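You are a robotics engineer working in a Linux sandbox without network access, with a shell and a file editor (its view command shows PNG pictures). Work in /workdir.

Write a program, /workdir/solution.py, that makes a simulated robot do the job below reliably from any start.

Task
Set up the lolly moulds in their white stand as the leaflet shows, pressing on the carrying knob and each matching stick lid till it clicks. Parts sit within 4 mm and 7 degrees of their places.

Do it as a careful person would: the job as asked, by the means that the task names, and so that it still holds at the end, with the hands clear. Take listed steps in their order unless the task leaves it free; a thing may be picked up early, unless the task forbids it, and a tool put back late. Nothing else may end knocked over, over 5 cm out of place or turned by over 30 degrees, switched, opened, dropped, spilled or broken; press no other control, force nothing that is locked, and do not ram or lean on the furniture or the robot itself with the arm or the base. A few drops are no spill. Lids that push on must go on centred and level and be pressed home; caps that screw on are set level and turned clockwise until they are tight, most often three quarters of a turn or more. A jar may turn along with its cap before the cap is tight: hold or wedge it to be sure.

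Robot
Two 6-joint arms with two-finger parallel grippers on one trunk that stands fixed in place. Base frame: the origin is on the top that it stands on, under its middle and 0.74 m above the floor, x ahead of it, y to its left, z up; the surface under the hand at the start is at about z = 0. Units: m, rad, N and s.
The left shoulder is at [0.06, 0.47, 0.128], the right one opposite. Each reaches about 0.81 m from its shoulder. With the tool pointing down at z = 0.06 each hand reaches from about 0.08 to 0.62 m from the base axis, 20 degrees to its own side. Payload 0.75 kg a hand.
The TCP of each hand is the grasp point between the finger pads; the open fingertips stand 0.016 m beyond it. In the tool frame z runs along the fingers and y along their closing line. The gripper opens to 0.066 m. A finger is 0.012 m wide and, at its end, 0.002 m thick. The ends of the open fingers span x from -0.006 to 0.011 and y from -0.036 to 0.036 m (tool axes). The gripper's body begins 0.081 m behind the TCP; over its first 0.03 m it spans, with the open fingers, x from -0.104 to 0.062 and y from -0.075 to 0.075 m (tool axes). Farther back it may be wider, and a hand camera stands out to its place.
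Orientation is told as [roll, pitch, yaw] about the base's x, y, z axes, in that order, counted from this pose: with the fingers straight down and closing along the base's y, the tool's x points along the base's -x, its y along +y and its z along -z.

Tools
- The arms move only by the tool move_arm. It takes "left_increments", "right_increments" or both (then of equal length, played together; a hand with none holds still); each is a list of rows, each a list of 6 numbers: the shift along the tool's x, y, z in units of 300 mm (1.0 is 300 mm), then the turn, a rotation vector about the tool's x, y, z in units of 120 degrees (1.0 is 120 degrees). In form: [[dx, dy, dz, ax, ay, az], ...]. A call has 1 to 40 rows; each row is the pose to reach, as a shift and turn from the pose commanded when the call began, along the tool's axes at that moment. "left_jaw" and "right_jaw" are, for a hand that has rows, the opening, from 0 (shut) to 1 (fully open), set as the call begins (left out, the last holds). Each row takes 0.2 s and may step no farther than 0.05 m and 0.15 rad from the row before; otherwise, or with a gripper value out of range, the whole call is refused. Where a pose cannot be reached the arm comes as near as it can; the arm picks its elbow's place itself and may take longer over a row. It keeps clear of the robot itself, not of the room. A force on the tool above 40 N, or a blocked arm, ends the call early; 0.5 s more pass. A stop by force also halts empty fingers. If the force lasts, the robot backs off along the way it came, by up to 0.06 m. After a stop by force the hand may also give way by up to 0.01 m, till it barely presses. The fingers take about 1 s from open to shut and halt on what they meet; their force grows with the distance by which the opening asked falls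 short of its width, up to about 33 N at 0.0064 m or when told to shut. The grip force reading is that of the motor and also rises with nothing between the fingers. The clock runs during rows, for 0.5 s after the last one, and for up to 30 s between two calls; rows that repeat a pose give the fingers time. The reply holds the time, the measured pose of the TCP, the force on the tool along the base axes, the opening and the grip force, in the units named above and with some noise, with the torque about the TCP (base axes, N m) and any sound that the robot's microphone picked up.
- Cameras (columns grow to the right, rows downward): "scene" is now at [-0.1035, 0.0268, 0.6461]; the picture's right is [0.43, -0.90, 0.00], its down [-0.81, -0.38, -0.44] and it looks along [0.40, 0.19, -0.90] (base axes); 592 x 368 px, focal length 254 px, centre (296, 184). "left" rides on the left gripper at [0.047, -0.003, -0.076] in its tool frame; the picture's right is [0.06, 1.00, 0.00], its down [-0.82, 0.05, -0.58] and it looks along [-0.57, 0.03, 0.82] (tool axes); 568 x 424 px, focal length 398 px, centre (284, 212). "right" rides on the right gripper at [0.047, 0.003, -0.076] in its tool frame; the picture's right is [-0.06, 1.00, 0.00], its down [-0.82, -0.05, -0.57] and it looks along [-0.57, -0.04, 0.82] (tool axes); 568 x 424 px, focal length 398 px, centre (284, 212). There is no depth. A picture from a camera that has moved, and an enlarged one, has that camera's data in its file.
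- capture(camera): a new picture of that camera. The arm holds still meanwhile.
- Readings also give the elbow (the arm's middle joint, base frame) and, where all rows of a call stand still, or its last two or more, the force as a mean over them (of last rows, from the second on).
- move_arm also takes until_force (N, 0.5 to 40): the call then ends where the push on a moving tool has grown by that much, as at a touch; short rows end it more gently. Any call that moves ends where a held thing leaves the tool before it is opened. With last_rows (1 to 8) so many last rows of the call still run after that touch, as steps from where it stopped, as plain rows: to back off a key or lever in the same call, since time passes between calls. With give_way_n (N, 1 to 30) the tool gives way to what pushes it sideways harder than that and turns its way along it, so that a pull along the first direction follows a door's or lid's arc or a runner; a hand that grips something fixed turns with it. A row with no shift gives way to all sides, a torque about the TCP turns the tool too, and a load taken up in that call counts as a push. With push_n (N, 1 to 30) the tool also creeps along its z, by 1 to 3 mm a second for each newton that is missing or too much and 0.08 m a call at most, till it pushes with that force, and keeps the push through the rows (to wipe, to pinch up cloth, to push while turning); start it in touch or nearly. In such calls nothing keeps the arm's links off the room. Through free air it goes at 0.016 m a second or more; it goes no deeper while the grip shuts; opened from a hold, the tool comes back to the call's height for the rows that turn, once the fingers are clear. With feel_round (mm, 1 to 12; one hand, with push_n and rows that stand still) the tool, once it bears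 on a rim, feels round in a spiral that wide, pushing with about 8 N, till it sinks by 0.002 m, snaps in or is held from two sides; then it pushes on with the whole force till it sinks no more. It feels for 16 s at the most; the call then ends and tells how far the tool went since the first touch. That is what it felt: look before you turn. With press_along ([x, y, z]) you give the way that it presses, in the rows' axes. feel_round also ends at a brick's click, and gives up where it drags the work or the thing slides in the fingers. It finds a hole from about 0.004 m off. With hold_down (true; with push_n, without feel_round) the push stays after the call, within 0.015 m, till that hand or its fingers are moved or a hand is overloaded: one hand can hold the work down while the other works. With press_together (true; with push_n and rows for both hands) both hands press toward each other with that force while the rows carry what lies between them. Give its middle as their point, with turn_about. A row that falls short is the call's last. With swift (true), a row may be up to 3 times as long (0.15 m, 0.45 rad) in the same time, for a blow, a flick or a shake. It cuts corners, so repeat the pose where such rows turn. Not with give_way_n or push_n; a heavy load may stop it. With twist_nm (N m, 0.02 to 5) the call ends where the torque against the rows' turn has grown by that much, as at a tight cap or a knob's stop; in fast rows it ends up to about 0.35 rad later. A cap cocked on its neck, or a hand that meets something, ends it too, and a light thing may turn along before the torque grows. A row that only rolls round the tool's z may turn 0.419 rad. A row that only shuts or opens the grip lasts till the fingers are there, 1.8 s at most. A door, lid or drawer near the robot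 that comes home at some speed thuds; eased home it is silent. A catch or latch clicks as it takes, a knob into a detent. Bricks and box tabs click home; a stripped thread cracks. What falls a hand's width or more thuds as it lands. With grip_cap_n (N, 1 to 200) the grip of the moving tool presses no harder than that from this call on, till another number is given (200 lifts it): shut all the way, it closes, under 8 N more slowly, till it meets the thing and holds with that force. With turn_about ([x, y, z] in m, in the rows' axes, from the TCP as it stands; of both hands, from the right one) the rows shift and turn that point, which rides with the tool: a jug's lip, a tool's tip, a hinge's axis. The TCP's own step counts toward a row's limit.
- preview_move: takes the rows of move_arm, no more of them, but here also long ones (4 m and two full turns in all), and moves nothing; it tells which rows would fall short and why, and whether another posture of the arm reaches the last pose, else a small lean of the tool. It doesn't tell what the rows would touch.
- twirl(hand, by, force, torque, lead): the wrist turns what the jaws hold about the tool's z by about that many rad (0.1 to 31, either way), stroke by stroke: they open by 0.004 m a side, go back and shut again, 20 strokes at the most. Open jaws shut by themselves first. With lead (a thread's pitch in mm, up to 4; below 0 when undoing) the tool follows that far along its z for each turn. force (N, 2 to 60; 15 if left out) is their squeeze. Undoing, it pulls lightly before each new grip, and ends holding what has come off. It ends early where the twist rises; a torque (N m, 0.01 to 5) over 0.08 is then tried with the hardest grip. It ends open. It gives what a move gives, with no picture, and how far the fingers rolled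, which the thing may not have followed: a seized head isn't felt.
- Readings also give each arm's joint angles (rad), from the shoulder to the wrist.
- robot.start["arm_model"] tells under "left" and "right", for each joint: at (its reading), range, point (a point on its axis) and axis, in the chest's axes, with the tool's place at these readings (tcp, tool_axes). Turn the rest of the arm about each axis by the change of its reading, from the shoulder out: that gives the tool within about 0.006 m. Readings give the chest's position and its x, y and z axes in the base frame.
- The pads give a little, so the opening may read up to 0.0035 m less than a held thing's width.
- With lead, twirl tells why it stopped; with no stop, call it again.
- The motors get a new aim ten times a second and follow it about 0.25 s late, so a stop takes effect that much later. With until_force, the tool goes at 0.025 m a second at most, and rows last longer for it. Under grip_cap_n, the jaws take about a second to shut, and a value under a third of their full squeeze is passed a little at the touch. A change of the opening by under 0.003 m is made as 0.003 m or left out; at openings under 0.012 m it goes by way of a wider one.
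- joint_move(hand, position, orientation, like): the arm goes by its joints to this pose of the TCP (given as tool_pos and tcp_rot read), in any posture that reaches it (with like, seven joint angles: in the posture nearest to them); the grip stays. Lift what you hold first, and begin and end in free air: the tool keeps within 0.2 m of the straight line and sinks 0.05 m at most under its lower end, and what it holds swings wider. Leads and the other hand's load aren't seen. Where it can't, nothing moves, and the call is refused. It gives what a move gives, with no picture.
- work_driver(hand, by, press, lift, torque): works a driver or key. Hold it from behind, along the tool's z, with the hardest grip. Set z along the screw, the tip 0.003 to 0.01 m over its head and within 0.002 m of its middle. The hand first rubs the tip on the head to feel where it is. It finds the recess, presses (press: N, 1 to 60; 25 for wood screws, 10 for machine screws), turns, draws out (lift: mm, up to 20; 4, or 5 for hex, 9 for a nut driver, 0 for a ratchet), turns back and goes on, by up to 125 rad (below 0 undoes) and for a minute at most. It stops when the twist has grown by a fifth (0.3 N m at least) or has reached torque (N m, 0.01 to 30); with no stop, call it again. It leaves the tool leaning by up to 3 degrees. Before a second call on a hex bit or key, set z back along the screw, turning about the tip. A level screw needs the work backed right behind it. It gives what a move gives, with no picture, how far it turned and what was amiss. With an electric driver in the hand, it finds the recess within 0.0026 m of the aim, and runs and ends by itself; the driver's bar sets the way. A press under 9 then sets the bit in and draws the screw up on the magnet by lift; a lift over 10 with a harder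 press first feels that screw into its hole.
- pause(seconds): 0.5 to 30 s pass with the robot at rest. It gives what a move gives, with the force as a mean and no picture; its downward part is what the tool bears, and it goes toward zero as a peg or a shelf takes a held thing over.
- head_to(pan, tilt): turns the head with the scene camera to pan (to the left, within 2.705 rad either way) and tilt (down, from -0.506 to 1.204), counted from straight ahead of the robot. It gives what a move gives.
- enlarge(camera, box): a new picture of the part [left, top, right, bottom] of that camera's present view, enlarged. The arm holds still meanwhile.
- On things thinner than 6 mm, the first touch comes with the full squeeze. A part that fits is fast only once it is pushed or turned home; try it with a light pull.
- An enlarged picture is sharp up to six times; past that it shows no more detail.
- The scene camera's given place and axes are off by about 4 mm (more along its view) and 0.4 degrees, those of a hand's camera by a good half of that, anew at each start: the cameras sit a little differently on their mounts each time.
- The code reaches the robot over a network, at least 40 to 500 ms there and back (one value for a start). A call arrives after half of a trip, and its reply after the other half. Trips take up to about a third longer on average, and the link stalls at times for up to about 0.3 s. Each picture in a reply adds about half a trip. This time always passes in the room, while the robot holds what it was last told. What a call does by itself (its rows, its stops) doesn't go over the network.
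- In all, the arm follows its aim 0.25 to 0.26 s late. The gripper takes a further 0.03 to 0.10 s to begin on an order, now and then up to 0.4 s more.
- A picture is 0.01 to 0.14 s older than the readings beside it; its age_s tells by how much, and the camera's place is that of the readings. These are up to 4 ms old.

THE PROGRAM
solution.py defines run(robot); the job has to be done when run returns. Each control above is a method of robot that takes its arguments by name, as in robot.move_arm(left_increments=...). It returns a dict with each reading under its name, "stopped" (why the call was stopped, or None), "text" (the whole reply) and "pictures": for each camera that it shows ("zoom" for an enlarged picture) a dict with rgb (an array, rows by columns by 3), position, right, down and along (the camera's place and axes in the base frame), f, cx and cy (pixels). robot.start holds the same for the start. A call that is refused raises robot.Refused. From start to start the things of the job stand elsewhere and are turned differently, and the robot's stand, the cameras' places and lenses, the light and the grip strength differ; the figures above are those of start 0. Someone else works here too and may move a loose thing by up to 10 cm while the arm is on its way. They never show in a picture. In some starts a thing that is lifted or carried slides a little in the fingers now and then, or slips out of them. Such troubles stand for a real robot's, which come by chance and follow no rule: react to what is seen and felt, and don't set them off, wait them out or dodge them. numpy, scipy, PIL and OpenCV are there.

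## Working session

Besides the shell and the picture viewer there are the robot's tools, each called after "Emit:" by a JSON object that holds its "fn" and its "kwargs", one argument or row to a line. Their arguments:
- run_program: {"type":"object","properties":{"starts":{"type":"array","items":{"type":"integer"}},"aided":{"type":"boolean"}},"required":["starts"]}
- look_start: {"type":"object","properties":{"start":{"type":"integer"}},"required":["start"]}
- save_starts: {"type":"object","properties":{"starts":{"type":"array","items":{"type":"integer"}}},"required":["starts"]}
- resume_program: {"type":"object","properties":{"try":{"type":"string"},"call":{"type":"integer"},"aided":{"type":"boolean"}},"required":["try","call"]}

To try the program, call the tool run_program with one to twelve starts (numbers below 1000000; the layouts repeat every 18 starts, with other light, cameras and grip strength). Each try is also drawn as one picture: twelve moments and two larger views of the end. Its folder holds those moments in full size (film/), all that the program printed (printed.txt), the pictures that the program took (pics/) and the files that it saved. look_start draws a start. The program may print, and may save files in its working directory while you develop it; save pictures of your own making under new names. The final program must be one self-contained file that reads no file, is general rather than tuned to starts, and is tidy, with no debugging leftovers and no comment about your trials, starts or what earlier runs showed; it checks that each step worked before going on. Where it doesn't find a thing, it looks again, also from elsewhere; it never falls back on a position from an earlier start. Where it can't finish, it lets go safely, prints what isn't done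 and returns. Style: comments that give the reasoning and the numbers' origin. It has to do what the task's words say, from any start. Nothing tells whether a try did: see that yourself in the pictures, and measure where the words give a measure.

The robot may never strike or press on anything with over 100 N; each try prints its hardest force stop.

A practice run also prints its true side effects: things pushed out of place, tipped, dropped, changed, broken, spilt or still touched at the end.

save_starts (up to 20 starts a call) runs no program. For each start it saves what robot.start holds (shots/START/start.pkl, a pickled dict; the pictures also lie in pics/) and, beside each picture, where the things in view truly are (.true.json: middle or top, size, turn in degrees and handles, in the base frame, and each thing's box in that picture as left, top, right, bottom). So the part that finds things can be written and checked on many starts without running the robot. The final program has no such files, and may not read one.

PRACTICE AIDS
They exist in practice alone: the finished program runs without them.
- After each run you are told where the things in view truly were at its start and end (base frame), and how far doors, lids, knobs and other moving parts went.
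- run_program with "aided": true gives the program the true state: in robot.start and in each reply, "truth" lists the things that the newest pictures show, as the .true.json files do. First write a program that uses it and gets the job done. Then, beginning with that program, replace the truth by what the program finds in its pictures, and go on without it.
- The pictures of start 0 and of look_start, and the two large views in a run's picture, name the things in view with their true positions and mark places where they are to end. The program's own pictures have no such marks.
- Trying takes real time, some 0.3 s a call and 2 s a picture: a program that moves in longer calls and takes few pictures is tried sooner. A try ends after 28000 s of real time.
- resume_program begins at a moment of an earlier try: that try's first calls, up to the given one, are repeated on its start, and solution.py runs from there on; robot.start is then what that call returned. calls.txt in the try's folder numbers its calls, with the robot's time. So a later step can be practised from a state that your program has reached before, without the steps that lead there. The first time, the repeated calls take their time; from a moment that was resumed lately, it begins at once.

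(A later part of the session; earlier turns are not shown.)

View /workdir/tmp/a.png

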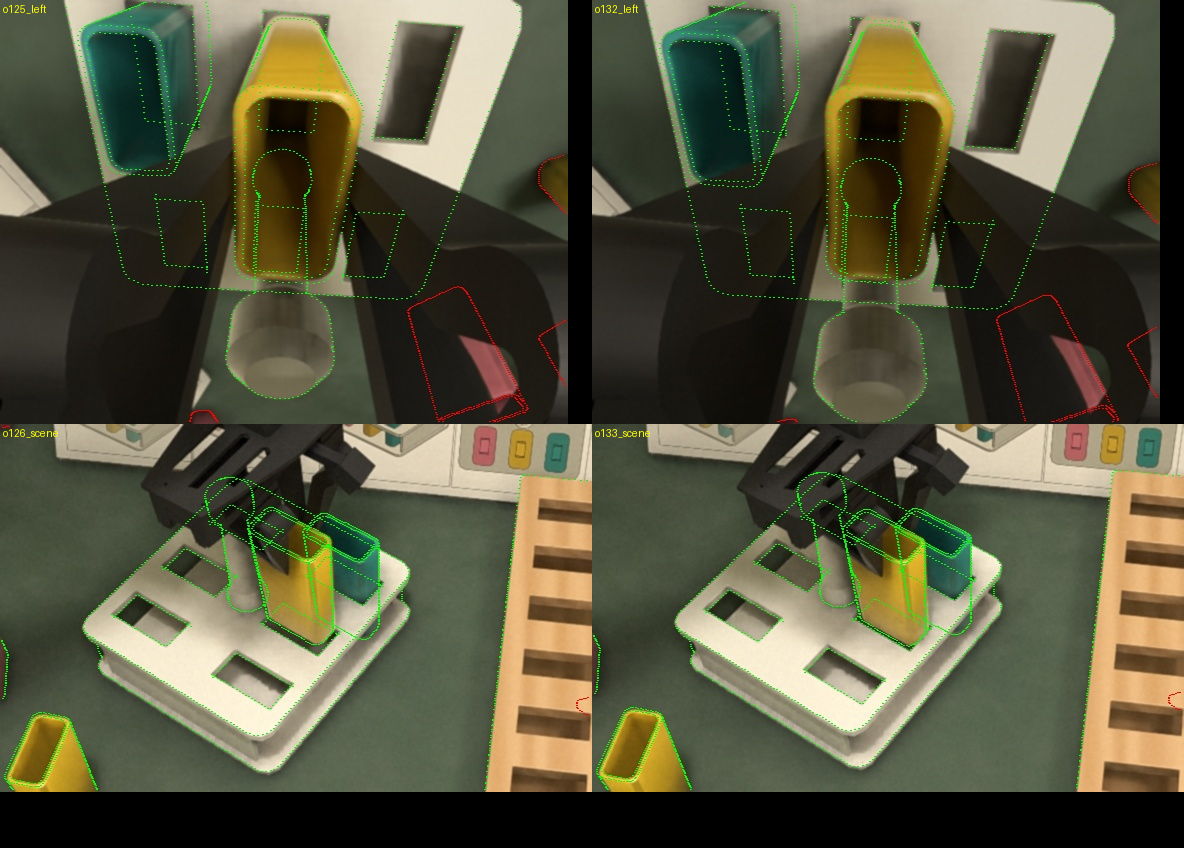

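```bash
cd /workdir; cat src/p6_space.py
```

```text
# --------------------------------------------------------------------------------------
# Free space: the known things by their shapes, all else by a relief carved from pictures
# --------------------------------------------------------------------------------------

def find_leaflets(view, covers):
    """The poses of the folded leaflets. A leaflet is where paper hides the mat, so its outline
    is tried all over the back of the top, in a small copy of the picture, and then fitted."""
    scale = 0.25
    grid = (np.dstack(np.meshgrid(*[np.arange(n) for n in (view.size * scale).astype(int)])) + 0.5) / scale
    floor = view.on_level(grid, 0.0)
    counts = (floor[..., 0] < 0.68) & (floor[..., 1] < 0.65) & (covered(view, covers, scale=scale, size=grid.shape[1::-1]) == 0)
    vote = (sample(view.colour("white"), grid) - 2 * sample(view.colour("mat"), grid)) * counts
    corners = np.vstack(LEAFLET.corners)

    def outline(x, y, yaw):
        uv = view.project(corners @ about_z(yaw).T + (x, y, 0)) * scale - 0.5
        hull = cv2.convexHull((uv * 16).astype(np.int32))
        return cv2.fillConvexPoly(np.zeros(vote.shape, np.uint8), hull, 1, shift=4)

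    def score(place):
        return cv2.sumElems(cv2.bitwise_and(vote, vote, mask=outline(*place)))[0]

    found = []
    for _ in range(2):
        best = max(itertools.product(np.arange(0.45, 0.76, 0.03), np.arange(-0.9, 0.6, 0.04),
                                     np.arange(-40, 41, 20) * DEG), key=score)
        for step in (0.03, 0.02, 0.01, 0.01, 0.005, 0.003):
            best = max(best + box(*[(-step, 0, step)] * 3) * (1, 1, 5), key=score)
        if score(best) * (view.depth(np.r_[best[:2], 0]) / view.f / scale) ** 2 < 0.1 ** 2:
            break
        vote *= 1 - grown(outline(*best), 2)
        T = shift(*best[:2], 0) @ turn(Z, best[2])
        prior = np.linalg.inv(variance((5 * MM, 5 * MM, 0.1 * MM), (0.1 * DEG, 0.1 * DEG, 2 * DEG)))
        found.append(fit(view, LEAFLET, T, "white", prior, covers).T)
    return found


def find_walls(view):
    """How far the mat runs ahead and to the left: walls stand along those two edges."""
    rows, columns = np.nonzero(cv2.erode(view.colour("mat"), np.ones((3, 3), np.uint8)) > 0.5)
    x, y, _ = view.on_level(np.c_[columns, rows] + 0.5, 0.0).T
    edges = []
    for along in (x[y > 0.25], y[x > 0.2]):
        counts, limits = np.histogram(along, np.arange(0.4, 0.9, 0.005))
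        edges.append(limits[1:][counts > 0.2 * counts.max()].max())
    return edges


class Relief:
    """Heights of all that the filter doesn't follow: leaflets, the other set, the arms' feet. A
    spot counts as built over up to the lowest point above it through which the mat was seen."""

    CELL, CORNER, CELLS = 4 * MM, np.array([-0.44, -0.76]), (296, 380)
    TALLEST = 0.27  # the leaflets are the tallest things on the top
    RADII = np.array([0, 4, 8, 12, 20, 28, 40, 52]) * MM

    def __init__(self):
        self.carved = np.full(self.CELLS, self.TALLEST, np.float32)
        self.leaflets, self.walls, self.heights = [], None, None

    def cell_of(self, points):
        return ((points[..., :2] - self.CORNER) / self.CELL).astype(int).clip(0, np.array(self.CELLS) - 1)

    def carve(self, view, things):
        open_ = (view.colour("mat") > 0.5).astype(np.uint8)
        for thing in things:
            own = (view.colour(thing.colour) > 0.5).astype(np.uint8)
            open_ |= grown(covered(view, [thing]), 4) & grown(own, 6)
        open_ = 1 - grown(1 - open_, 2)  # stray pixels must not bore holes
        camera = np.array([[view.f, 0, view.centre[0] - 0.5], [0, view.f, view.centre[1] - 0.5], [0, 0, 1]])
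        for z in np.arange(0, min(self.TALLEST, view.eye[2] - 0.03), 0.006):
            origin = np.r_[self.CORNER + self.CELL / 2, z] - view.eye
            warp = camera @ view.T[:3, :3].T @ np.c_[self.CELL * Y, self.CELL * X, origin]
            seen = cv2.warpPerspective(open_, warp, self.CELLS[::-1], flags=cv2.WARP_INVERSE_MAP)
            self.carved[(seen > 0) & (self.carved > z)] = z
        for thing in things:
            footprint = np.zeros(self.CELLS, np.uint8)
            for corners in thing.shape.corners if thing.carrier is None else ():
                cells = self.cell_of(carry(thing.pose(), corners))[:, ::-1].astype(np.int32)
                cv2.fillConvexPoly(footprint, cv2.convexHull(cells), 1)
            self.carved[grown(footprint, 1) > 0] = 0
        self.heights = None

    def build(self):
        """The heights, widened by each of the RADII."""
        height = cv2.morphologyEx(self.carved, cv2.MORPH_OPEN, np.ones((3, 3), np.uint8))
        x, y = (self.CORNER[k] + (np.indices(self.CELLS)[k] + 0.5) * self.CELL for k in (0, 1))
        for T in self.leaflets:  # the mat shows under them, so carving can't tell their height
            u, v, _ = carry(inv(T), np.dstack([x, y, 0 * x])).transpose(2, 0, 1)
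            under = (np.abs(u) < LEAFLET.half[0] + 0.015) & (np.abs(v) < LEAFLET.half[1] + 4 * MM)
            height[under] = np.interp(u + 3 * MM, *(LEAFLET_SECTION.T * MM))[under]
        for shoulder in SHOULDER.values():  # an arm hides the mat round its own foot
            away = np.hypot(x - shoulder[0], y - shoulder[1])
            height = np.where(away < 0.06, 0.16, np.where(away < 0.2, np.minimum(height, 0.025), height))
        height[np.hypot(x + 0.05, y) < 0.03] = 2  # the head's pole
        height[(x > self.walls[0]) | (y > self.walls[1]) | (y < -0.74)] = 2
        height[height <= 0] = -1
        discs = [cv2.getStructuringElement(cv2.MORPH_ELLIPSE, (2 * round(r / self.CELL) + 1,) * 2)
                 for r in self.RADII]
        self.heights = np.dstack([cv2.dilate(height, disc) + r / 2 for disc, r in zip(discs, self.RADII)])

    def clearance(self, points):
        if self.heights is None:
            self.build()
        i, j = self.cell_of(points).T
        clear = (points[:, 2:] > self.heights[i, j]).all(0).sum()
        return self.RADII[clear - 1] + self.CELL / 2 if clear else -self.CELL


ROOMY = 20 * MM        # more clearance than this is of no further worth
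LINK_RADIUS, CORNER_RADIUS = 35 * MM, 48 * MM


def clearance(world, points, ignore=(), radius=0.0):
    """How far balls round the points keep from everything that isn't ignored."""
    least = min(world.relief.clearance(points), ROOMY + radius)
    low, high = points.min(0) - least, points.max(0) + least
    for thing in world.known():
        if thing not in ignore:
            T = thing.pose()
            middle = carry(T, thing.shape.middle)
            if np.linalg.norm(middle - middle.clip(low, high)) < thing.shape.radius:
                least = thing.shape.clearance(T, points, least)
    return least - radius


def arm_clearance(world, side, q, gap, ignore=()):
    tool, (shoulder, _, elbow, wrist, _, _), _ = chain(side, q)
    points = carry(tool, hand_points(round(gap, 3)))
    # The upper arm is shaped like an L, and its corner is what comes near the wall.
    corner = shoulder + about_z(q[0]) @ about_y(q[1]) @ (UPPER_ARM * Z)
    # Fingertips have to go close to the top, whose height is well known: that gap counts threefold.
    return min(clearance(world, points, ignore), 3 * points[:, 2].min(),
               clearance(world, np.linspace(elbow, wrist, 10), ignore, LINK_RADIUS),
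               world.relief.walls[1] - corner[1] - CORNER_RADIUS)


def reach(side, T):
    """The angles for a tool pose, if they leave room for the joints' offsets and for corrections."""
    q = solve_arm(side, T)
    if q is None or q[2] < 0.55 or q[4] < 0.2 or (q < LOWEST + 0.12).any() or (q > HIGHEST - 0.12).any():
        return None
    return q


def straight(side, A, B, step=0.02):
    """The angles along a straight way from tool pose A (left out) to B, or None."""
    move = between(A, B)
    count = int(max(np.linalg.norm(move[:3]) / step, np.linalg.norm(move[3:]) / (4 * step))) + 1
    way = [reach(side, nudged(A, move * k / count)) for k in range(count + 1)]
    if any(q is None for q in way) or np.abs(np.diff(way, axis=0)).max() > 1.0:
        return None
    return way[1:]


def drawn_in(q):
    """The arm held high and close, clear of all on the top, facing the way that it does in q."""
    return np.array([q[0], -0.15, 1.25, 0, np.pi - 1.1, q[5]])


def raised(side, q):
    T = chain(side, q)[0]
    inward = unit((SHOULDER[side] - T[:3, 3]) * (1, 1, 0))
    ways = (reach(side, shift(*(0.07 * Z + back * inward)) @ T) for back in (0, 0.03, 0.06))
    return next((way for way in ways if way is not None and np.abs(way - q).max() < 1), q)


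def route(world, side, start, goal, gap):
    """Joint waypoints from start to goal: the shortest of a few ways that keeps the arm and
    what it holds clear, or else the one that keeps clearest."""
    held = [thing for thing in world.known() if thing.carrier is world.tools[side]]
    load = np.vstack([carry(thing.T, thing.kind.skin) for thing in held] + [np.zeros((1, 3))])
    other = world.tools[OTHER[side]].pose()

    def free(q):
        T = chain(side, q)[0]
        return min(arm_clearance(world, side, q, gap, held), clearance(world, carry(T, load), held),
                   hand_shape(FULL_GAP).clearance(other, carry(T, np.vstack([load, hand_points(FULL_GAP)])), ROOMY))

    def leg(a, b):
        count = int(max(apart(chain(side, a)[0], chain(side, b)[0])[0] / 0.025, np.abs(b - a).max() / 0.12)) + 1
        return min(free(a + (b - a) * k / count) for k in range(1, count + 1))

    wanted = min(ROOMY, free(start), free(goal)) - 1 * MM
    up_a, up_b, in_a, in_b = raised(side, start), raised(side, goal), drawn_in(start), drawn_in(goal)
    best = None
    for vias in ([], [up_b], [up_a], [up_a, up_b], [in_b, up_b], [up_a, in_a], [in_a, in_b],
                 [up_a, in_a, in_b, up_b]):
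        way = [start] + vias + [goal]
        room = min(leg(a, b) for a, b in zip(way, way[1:]))
        if best is None or room > best[0]:
            best = room, way[1:]
        if room >= wanted:
            break
    return best[1]


def vantages(world, side, point, distance, yaw=None, margin=ROOMY):
    """Angles from which the hand's camera sees the point above its fingers, the best first:
    nearly from above, and turned by about this yaw."""
    outward = np.arctan2(*(point - SHOULDER[side])[1::-1])
    camera, found = world.cameras[side].T, []
    ray = camera[:3, :3] @ unit(np.array([0, -0.2, 1]))
    for turned, tilt in itertools.product(np.arange(-150, 151, 30) * DEG, np.array([-20, 0, 20, 40]) * DEG):
        R = about_z(outward) @ about_y(-tilt) @ about_z(turned) @ TOOL_DOWN
        q = reach(side, pose(R, point - R @ (camera[:3, 3] + distance * ray)))
        slant = angle_between(R @ ray, -Z)
        if q is not None and slant < 55 * DEG:
            found.append((slant + (0.1 * abs(turned) if yaw is None else abs(turned - yaw)), q))
    for _, q in sorted(found, key=lambda pair: pair[0]):
        if arm_clearance(world, side, q, FULL_GAP) >= margin:
            yield q
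```

```bash
cd /workdir; cat src/p7_plan.py
```

```text
# --------------------------------------------------------------------------------------
# Planning: which hand takes a part where, whether it changes hands, and how it goes in
# --------------------------------------------------------------------------------------

LEAST_ROOM = 2 * MM
LOOK_BACKS = (0.09, 0.06)  # how far back along the fingers a pick begins; the second if reach is short
HAND_BACK = 0.07           # the same for a handover


class Grip:
    """G: the tool's pose in the part's axes. width: of the part between the pads. final: the
    fingers hold the part's upper end, so that it can go in. point: the place between the pads."""

    def __init__(self, G, width, cost=0.0, final=False, point=None):
        self.G, self.width, self.cost, self.final, self.point = G, width, cost, final, point

    def gap(self, spare=24 * MM):
        return round(min(self.width + spare, FULL_GAP), 3)


def grips_at(point, closing, width, depth, slants, cost=0.0, final=False, approach=-Z):
    """Grips on a point of a part (mm), with the fingertips reaching depth past it. A slant is
    an angle about the closing line, counted from the given approach."""
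    found, point = [], np.array(point) * MM
    for slant, flip in itertools.product(slants, (1, -1)):
        z = turn(closing, slant * DEG)[:3, :3] @ approach
        R = np.c_[np.cross(flip * closing, z), flip * closing, z]
        # The middle of the pads lies 2 mm off the tool's axis, towards the camera.
        G = pose(R, point - R @ (2 * MM, 0, FINGERTIP - depth * MM))
        skew = abs((slant + 45) % 90 - 45)
        found.append(Grip(G, width * MM, cost + skew / 45, final and abs(slant) <= 45, point))
    return found


ALONG = range(-45, 46, 15)
ACROSS = [sign * 90 + slant for sign in (1, -1) for slant in ALONG]
ENDWISE = np.arange(-5, 6) * 22.5
GRIPS = {
    lid_kind: grips_at((0, 0, 19), X, 11.4, 12, ALONG, final=True)                 # the handle's faces
    + grips_at((0, 0, 24), Y, 19.5, 12, ALONG, 0.6, final=True)                    # its edges
    + grips_at((0, 0, 26), Y, 20, 6, ACROSS, 0.6) + grips_at((0, 0, 26), Y, 20, 2, ACROSS, 1.2)
    + grips_at((0, 0, -27), Y, 10.6, 10, ACROSS) + grips_at((0, 0, -42), Y, 10.6, 10, ACROSS, 0.5)
    + grips_at((0, 18, -1.7), Z, 10.5, 3, ENDWISE, 0.8, approach=-Y)               # plate and plug, at either end
    + grips_at((0, -18, -1.7), Z, 10.5, 3, ENDWISE, 0.8, approach=Y)
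    + grips_at((0, 0, 1.7), Y, 54, 9, (-105, -90, -75, 75, 90, 105), 1.5),         # the plate from end to end
    mould_kind: sum((grips_at((0, y, 77), X, 24, 12, ALONG, abs(y) / 30, final=True) for y in (0, -9, 9)), [])
    + grips_at((0, 0, 77), Y, 48, 12, ALONG, 0.4, final=True)
    + grips_at((0, 0, 25), X, 21.5, 12, ACROSS, 0.5) + grips_at((0, 0, 25), Y, 46, 6, ACROSS, 0.5)
    + grips_at((0, 0, 60), X, 23, 12, ACROSS, 0.8) + grips_at((0, 0, 60), Y, 47, 6, ACROSS, 0.8),
    knob_kind: grips_at((0, 0, 92), Y, 28, 10, ALONG, final=True)                  # the head
    + sum((grips_at((0, 0, z), Y, width, depth, ACROSS, cost + (9 - depth) / 5) for depth in (9, 4)
           for z, width, cost in ((38, 18.5, 0), (24, 19.5, 0.4), (54, 17.5, 0.4), (68, 16.7, 0.8))), []),
}


def spins(part):
    """The turns about its own axis that leave a part looking the same."""
    return [turn(Z, angle) for angle in np.arange(0, 2 * np.pi, np.pi / (6 if part.kind is knob_kind else 1))]


def strain(q):
    """The cost of a posture: a stretched arm sags and sticks most, and limits leave no room."""
    return 3 * max(0, 0.95 - q[2]) + 2 * max(0, abs(q[5]) - 2.6) + 0.2 * abs(q[3])


def tightness(room):
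    return 5 * max(0, 1 - room / (12 * MM)) ** 2


def back(T, distance):
    return T @ shift(0, 0, -distance)


class Step:
    """One step of a plan: the hand 'side' picks, takes over or puts in, with this grip."""

    def __init__(self, action, side, grip, cost, **details):
        self.action, self.side, self.grip, self.cost = action, side, grip, cost
        self.__dict__.update(details)


def way_out(world, part, side, T, gap, far):
    """Tool poses that lead the part from the grasp T to free air, or None. A standing part
    rises straight; one that lies under something is first drawn out sideways."""
    held, stands = carry(inv(T) @ part.pose(), part.kind.skin), part.pose()[2, 2] > 0.8
    if stands:
        sunk = part.kind is lid_kind or part.pose()[2, 3] > FLOOR_Z / 2
        ways, far, ignore = [[shift(0, 0, 0.075 if sunk else 0.03) @ T]], 0.04, (part, world.holder, world.stand)
    else:
        ways = [[]] + [[nudged(T, np.r_[out * np.cos(a), out * np.sin(a), rise, 0, 0, yaw * DEG])]
                       for out, yaw in ((0.012, 0), (0.025, 0), (0.012, 30), (0.012, -30), (0.04, 0), (0.025, 30),
                                        (0.025, -30), (0.06, 0), (0.02, 60), (0.02, -60))
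                       for rise in (0.01, 0.025) for a in np.arange(8) * np.pi / 4]
        ignore = (part,)
    least = min(clearance(world, carry(T, held), ignore) - 1 * MM, 2 * MM)
    for way in ways:
        way = way + [back((way or [T])[-1], far)]
        legs = [straight(side, A, B, 0.012) for A, B in zip([T] + way, way)]
        if all(legs):
            stops = sum(legs, [])
            if (all(clearance(world, carry(chain(side, q)[0], held), ignore) > least for q in stops)
                    and all(arm_clearance(world, side, q, gap, (part,)) > LEAST_ROOM / 2 for q in stops[::2])):
                return way
    return None


def pick_choices(part):
    """Picks that an arm can reach, unchecked. The hand may lean a little from square to a
    lying part, which then rolls to suit the pads."""
    P = part.pose()
    lies = P[2, 2] < 0.8
    turned = [LEVEL]
    if part.kind is knob_kind:
        turned = [turn(Z, np.arctan2(P[2, 1], P[2, 0]))] if lies else spins(part)
    for grip, spin in itertools.product(GRIPS[part.kind], turned):
        pivot = Y if abs(grip.G[2, 1]) > 0.5 else Z
        for lean in (0, -12, 12, -24, 24, -36, 36) if lies and grip.width < 0.03 else (0,):
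            G = spin @ shift(*grip.point) @ turn(pivot, lean * DEG) @ shift(*-grip.point) @ grip.G
            slant = np.arccos(np.clip(-P[2] @ G[:, 2], -1, 1))
            for side in SHOULDER if slant < 62 * DEG else ():
                q = reach(side, P @ G)
                if q is not None:
                    lean_cost = abs(lean) / (40 if part.kind is knob_kind else 15)
                    yield Step("pick", side, grip, grip.cost + strain(q) + slant + lean_cost, G=G)


def check_pick(world, part, step):
    """Adds the cost of the surroundings to a pick; False if they rule it out."""
    T, best = part.pose() @ step.G, None
    for spare, cost in ((24 * MM, 0), (14 * MM, 0.7)):
        gap = step.grip.gap(spare)
        room = arm_clearance(world, step.side, reach(step.side, T), gap, (part,))
        if room < LEAST_ROOM or part.shape.clearance(part.pose(), carry(T, hand_points(gap)), ROOMY) < LEAST_ROOM:
            continue
        for far in LOOK_BACKS:
            way = straight(step.side, T, back(T, far), 0.023)
            rooms = [arm_clearance(world, step.side, q, gap, (part,)) for q in way] if way else [0]
            if min(rooms) > LEAST_ROOM and rooms[-1] > 3 * LEAST_ROOM:
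                option = cost + tightness(min(room, *rooms)) + 20 * (LOOK_BACKS[0] - far), gap, far
                best = min(best or option, option)
                break
        if best and best[0] < 0.7:
            break
    if best is None:
        return False
    cost, step.gap, step.far = best
    step.out = way_out(world, part, step.side, T, step.grip.width, step.far)
    step.cost += cost + 0.5 * len(step.out or ())
    return step.out is not None


# How far above its seat a part hovers with its lower end 15 to 25 mm over the opening.
HOVER = {knob_kind: 0.035, mould_kind: 0.064, lid_kind: 0.072}


def put_in(world, part, side, grip, seat):
    """The best way to put the part in with this grip, or None."""
    best = None
    for spin in spins(part) if grip.final else ():
        # Beside the knob there may be no room to follow a mould right down; it then slides the rest.
        for short in (0, 0.012, 0.024) if part.kind is mould_kind else (0,):
            T = shift(0, 0, short) @ seat @ spin @ grip.G
            q = reach(side, T)
            if q is None or (best and strain(q) + 100 * short >= best.cost - grip.cost):
                continue
            ways = [straight(side, T, shift(0, 0, HOVER[part.kind] - short) @ T), straight(side, T, back(T, 0.06))]
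            if None in ways:
                continue
            room = min(arm_clearance(world, side, p, grip.gap(14 * MM), (part,)) for p in [q] + sum(ways, []))
            cost = grip.cost + strain(ways[0][-1]) + 100 * short + tightness(room) + angle_between(T[:3, 2], -Z)
            if room > 1.5 * LEAST_ROOM and (best is None or cost < best.cost):
                best = Step("put", side, grip, cost, spin=spin, short=short)
    return best


def hands_clear(giver, taker):
    """Can the taker come in and the giver leave, the part being where both grips have it?"""
    for a, b in ((giver, taker), (taker, giver)):
        shape, points = hand_shape(a.gap()), hand_points(b.gap())
        if any(shape.clearance(a.G, carry(back(b.G, away), points), ROOMY) < 8 * MM for away in (0, 0.03, HAND_BACK)):
            return False
    return True


def meeting(world, part, side, giver, taker):
    """The best pose of the part for the hand 'side' to take it over, with its cost, or None.
    The two hands come down on it from their own sides, about equally steeply."""
    grips = {side: taker, OTHER[side]: giver}
    left, right = grips["left"].G[:3, 2], grips["right"].G[:3, 2]
    if not 55 * DEG < angle_between(left, right) < 150 * DEG or not hands_clear(giver, taker):
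        return None
    down, across = unit(left + right), unit(right - left)
    level = pose(np.array([np.cross(across, -down), across, -down]))
    middle = (giver.G[:3, 3] + taker.G[:3, 3]) / 2
    options = []
    for (x, z), pitch, yaw in itertools.product(((0.27, 0.19), (0.2, 0.19), (0.27, 0.25)), (0, -20, 20), (0, 20, -20)):
        P = shift(x, 0, z) @ turn(Z, yaw * DEG) @ turn(Y, pitch * DEG) @ level @ shift(*-middle)
        qs = {hand: reach(hand, P @ grips[hand].G) for hand in grips}
        if all(q is not None for q in qs.values()):
            options.append((sum(map(strain, qs.values())) + z + (abs(pitch) + abs(yaw)) / 100, P, qs))
    for cost, P, qs in sorted(options, key=lambda option: option[0]):
        ways = {hand: straight(hand, P @ grip.G, back(P @ grip.G, HAND_BACK)) for hand, grip in grips.items()}
        if (all(ways.values()) and clearance(world, carry(P, part.kind.skin), (part,)) >= ROOMY
                and all(arm_clearance(world, hand, q, FULL_GAP, (part,)) > 0.015
                        for hand in grips for q in (qs[hand], ways[hand][-1]))):
            return cost, P
    return None


HANDOVER_COST, LAYING_COST = 3.0, 12.0


def endings_for(world, part, seat):
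    return {(side, grip): put_in(world, part, side, grip, seat) for side in SHOULDER for grip in GRIPS[part.kind]}


def plan(world, part, seat, endings, held=None):
    """The cheapest steps from where the part lies, or from held = (side, grip), to its seat or,
    failing that, to a free spot; None if it can't be taken. It is an A* search in which the
    dear checks are made last."""
    if held:
        endings = {**endings, held: put_in(world, part, *held, seat)}
    cheapest = {side: min((step.cost for step in endings.values() if step and step.side == side), default=np.inf)
                for side in SHOULDER}
    queue, count, done = [], itertools.count(), set()

    def offer(spent, steps, checked):
        last = steps[-1]
        ending = endings.get((last.side, last.grip))
        to_come = 0 if last.action in ("put", "lay") else min(
            ending.cost if ending else np.inf, HANDOVER_COST + cheapest[OTHER[last.side]],
            2 * HANDOVER_COST + cheapest[last.side], LAYING_COST)
        heapq.heappush(queue, (spent + last.cost + to_come, next(count), spent, steps, checked))

    for step in [Step("hold", *held, 0)] if held else pick_choices(part):
        # Grips like one that has failed on this part are tried last.
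        step.cost += sum(3.0 for side, grip in part.failed if side == step.side and not held
                         and np.allclose(grip.point, step.grip.point) and apart(grip.G, step.grip.G)[1] < 20 * DEG)
        offer(0, [step], step.action == "hold")
    while queue:
        _, _, spent, steps, checked = heapq.heappop(queue)
        last = steps[-1]
        if last.action in ("put", "lay"):
            return steps
        if (last.side, last.grip) in done:
            continue
        if not checked:
            if last.action == "pick":
                checked = check_pick(world, part, last)
            elif found := meeting(world, part, last.side, steps[-2].grip, last.turned):
                checked, last.cost, last.place = True, last.cost + found[0], found[1]
            if checked:
                offer(spent, steps, True)
            continue
        done.add((last.side, last.grip))
        spent += last.cost
        offer(spent, steps + [endings.get((last.side, last.grip)) or Step("lay", last.side, last.grip, LAYING_COST)], True)
        side = OTHER[last.side]
        for grip in GRIPS[part.kind] if len(steps) < 3 and min(cheapest.values()) < np.inf else ():
            if ((endings.get((side, grip)) or len(steps) == 1 and grip.cost < 1.6) and (side, grip) not in done
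                    and np.linalg.norm(grip.G[:3, 3] - last.grip.G[:3, 3]) > 0.015):
                for spin in spins(part)[::2 if part.kind is knob_kind else 1]:
                    turned = Grip(spin @ grip.G, grip.width)
                    offer(spent, steps + [Step("take", side, grip, HANDOVER_COST + grip.cost, turned=turned)], False)
    return None


def laying(world, part, side):
    """A tool pose in which the held part can be let go on an open spot that both hands reach,
    as nearly at rest as its grip allows; None if there is none."""
    def crowding(spot):
        free = [clearance(world, ring(radius, 0.02, 12) + spot, (part,), 0.015) > 0 for radius in np.arange(1, 6) * 0.025]
        return np.linalg.norm(spot - (0.26, -0.05, 0)) / 0.1 - (free + [False]).index(False)

    gap = round(min(2 * world.fingers[side][1].T[1, 3] + 14 * MM, FULL_GAP), 3)
    options = []
    spots = sorted(box(np.arange(0.1, 0.5, 0.03), np.arange(-0.3, 0.42, 0.03), [0]), key=crowding)
    for rank, spot in enumerate(spots[:60]):
        for rest, spin in itertools.product((part.kind.rests + part.kind.rare_rests)[::2], spins(part)):
            T = shift(*spot) @ rest @ spin @ inv(part.T)
            slant = np.arccos(np.clip(-T[2, 2], -1, 1))
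            if slant < 62 * DEG:
                drop = max(2 * MM, 4 * MM - carry(T, hand_points(gap))[:, 2].min())
                options.append((0.05 * rank + slant + 100 * drop, shift(0, 0, drop) @ T))
    for _, T in sorted(options, key=lambda option: option[0]):
        way = straight(side, back(T, LOOK_BACKS[1]), T)
        if way and all(arm_clearance(world, side, q, gap, (part,)) > 3 * LEAST_ROOM and clearance(
                world, carry(chain(side, q)[0] @ part.T, part.kind.skin), (part,)) > 0.01 for q in way):
            return T
    return None


# --------------------------------------------------------------------------------------
# The leaflet, and carrying the stand to where the hands have room
# --------------------------------------------------------------------------------------

class Seat:
    """A place to fill: T in the axes of the stand or, for a lid, of the mould in the seat below."""

    def __init__(self, stand, kind, colour, T, below=None):
        self.stand, self.kind, self.colour, self.T, self.below = stand, kind, colour, T, below
        self.part, self.endings, self.tries = None, {}, 0

    def __str__(self):
        return f"{self.colour} {self.kind.name}"

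    def suits(self, part):
        return (part.kind, part.colour) == (self.kind, self.colour)

    def base(self):
        return self.below.part if self.below and self.below.part else self.stand

    def pose(self):
        return self.base().pose() @ (self.below.T if self.below and not self.below.part else LEVEL) @ self.T


def leaflet_steps(stand):
    """The knob, the moulds of each row, the lids of each row. Seen from above, the colours run
    teal, yellow, pink in one row and back in the other, so either row may count as the first:
    the one farther from the left arm does, and each row is filled from its far end."""
    def nearness(seat):
        return -np.linalg.norm(seat.pose()[:3, 3] - SHOULDER["left"])

    rows = sorted((sorted((Seat(stand, mould_kind, colour, shift(50 * MM * column * row, 43 * MM * row, FLOOR_Z))
                           for column, colour in zip((-1, 0, 1), ("teal", "yellow", "pink"))), key=nearness)
                   for row in (1, -1)), key=lambda seats: sum(map(nearness, seats)))
    lids = [[Seat(stand, lid_kind, seat.colour, shift(0, 0, MOULD_H), seat) for seat in seats] for seats in rows]
    return [[Seat(stand, knob_kind, "white", shift(0, 0, DECK_Z))]] + rows + lids


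def carrying(world, move):
    """The step that carries the stand by its knob, just off the mat, by the shift 'move', or None."""
    knob, best = world.knob, None
    load = [thing for thing in world.known() if thing is world.stand or thing.seated()]
    points = np.vstack([carry(thing.pose(), thing.kind.skin) for thing in load])
    least = min(clearance(world, points, load) - 1 * MM, 6 * MM)
    if any(clearance(world, points + move * k, load) < least for k in np.linspace(0, 1, 2 + int(np.linalg.norm(move) / 0.008))[1:]):
        return None
    for side, grip, spin in itertools.product(SHOULDER, GRIPS[knob_kind], spins(knob)):
        T = knob.pose() @ spin @ grip.G
        way = straight(side, T, shift(*move) @ T, 0.03) if grip.final else None
        if way and (best is None or grip.cost + strain(way[0]) < best.cost):
            ends = [straight(side, A, back(A, LOOK_BACKS[1]), 0.03) for A in (T, shift(*move) @ T)]
            if all(ends):
                gap = grip.gap(14 * MM)
                room = min([arm_clearance(world, side, q, gap, (knob,)) for q in [reach(side, T)] + ends[0]]
                           + [arm_clearance(world, side, q, gap, load) for q in way + ends[1]])
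                cost = grip.cost + strain(way[0]) + tightness(room)
                if room > LEAST_ROOM and (best is None or cost < best.cost):
                    best = Step("carry", side, grip, cost, G=spin @ grip.G, gap=gap, move=move)
    return best


def better_places(world, seats, wanted=()):
    """Shifts of the stand as (gain, shift), best first. An upright hand is at ease from 0.30 to
    0.50 m from its shoulder; and loose parts, the wanted ones most, need 0.1 m of room."""
    places, S = np.array([seat.pose()[:2, 3] for seat in seats]), world.stand.pose()
    loose = [thing for thing in world.known() if thing.loose()]
    middles = np.array([thing.middle() for thing in loose]).reshape(-1, 3) * (1, 1, 0) + (0, 0, DECK_Z)
    weights = np.array([6.0 if thing in wanted else 1.0 for thing in loose])

    def unease(move):
        away = np.array([np.linalg.norm(places + move[:2] - shoulder[:2], axis=1) for shoulder in SHOULDER.values()])
        stretch = np.maximum(np.abs(away - 0.4) - 0.1, 0).min(0) / 0.04
        crowd = np.maximum(0, 1 - STAND.distance(carry(inv(S), middles - move)) / 0.1)
        return (stretch ** 2).max() + weights @ crowd ** 2 + np.linalg.norm(move) / 0.08

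    steps = np.arange(-0.12, 0.121, 0.02)
    return sorted(((unease(np.zeros(3)) - unease(move), move) for move in box(steps, steps, [0])
                   if 0.025 < np.linalg.norm(move) < 0.125), key=lambda option: -option[0])
```

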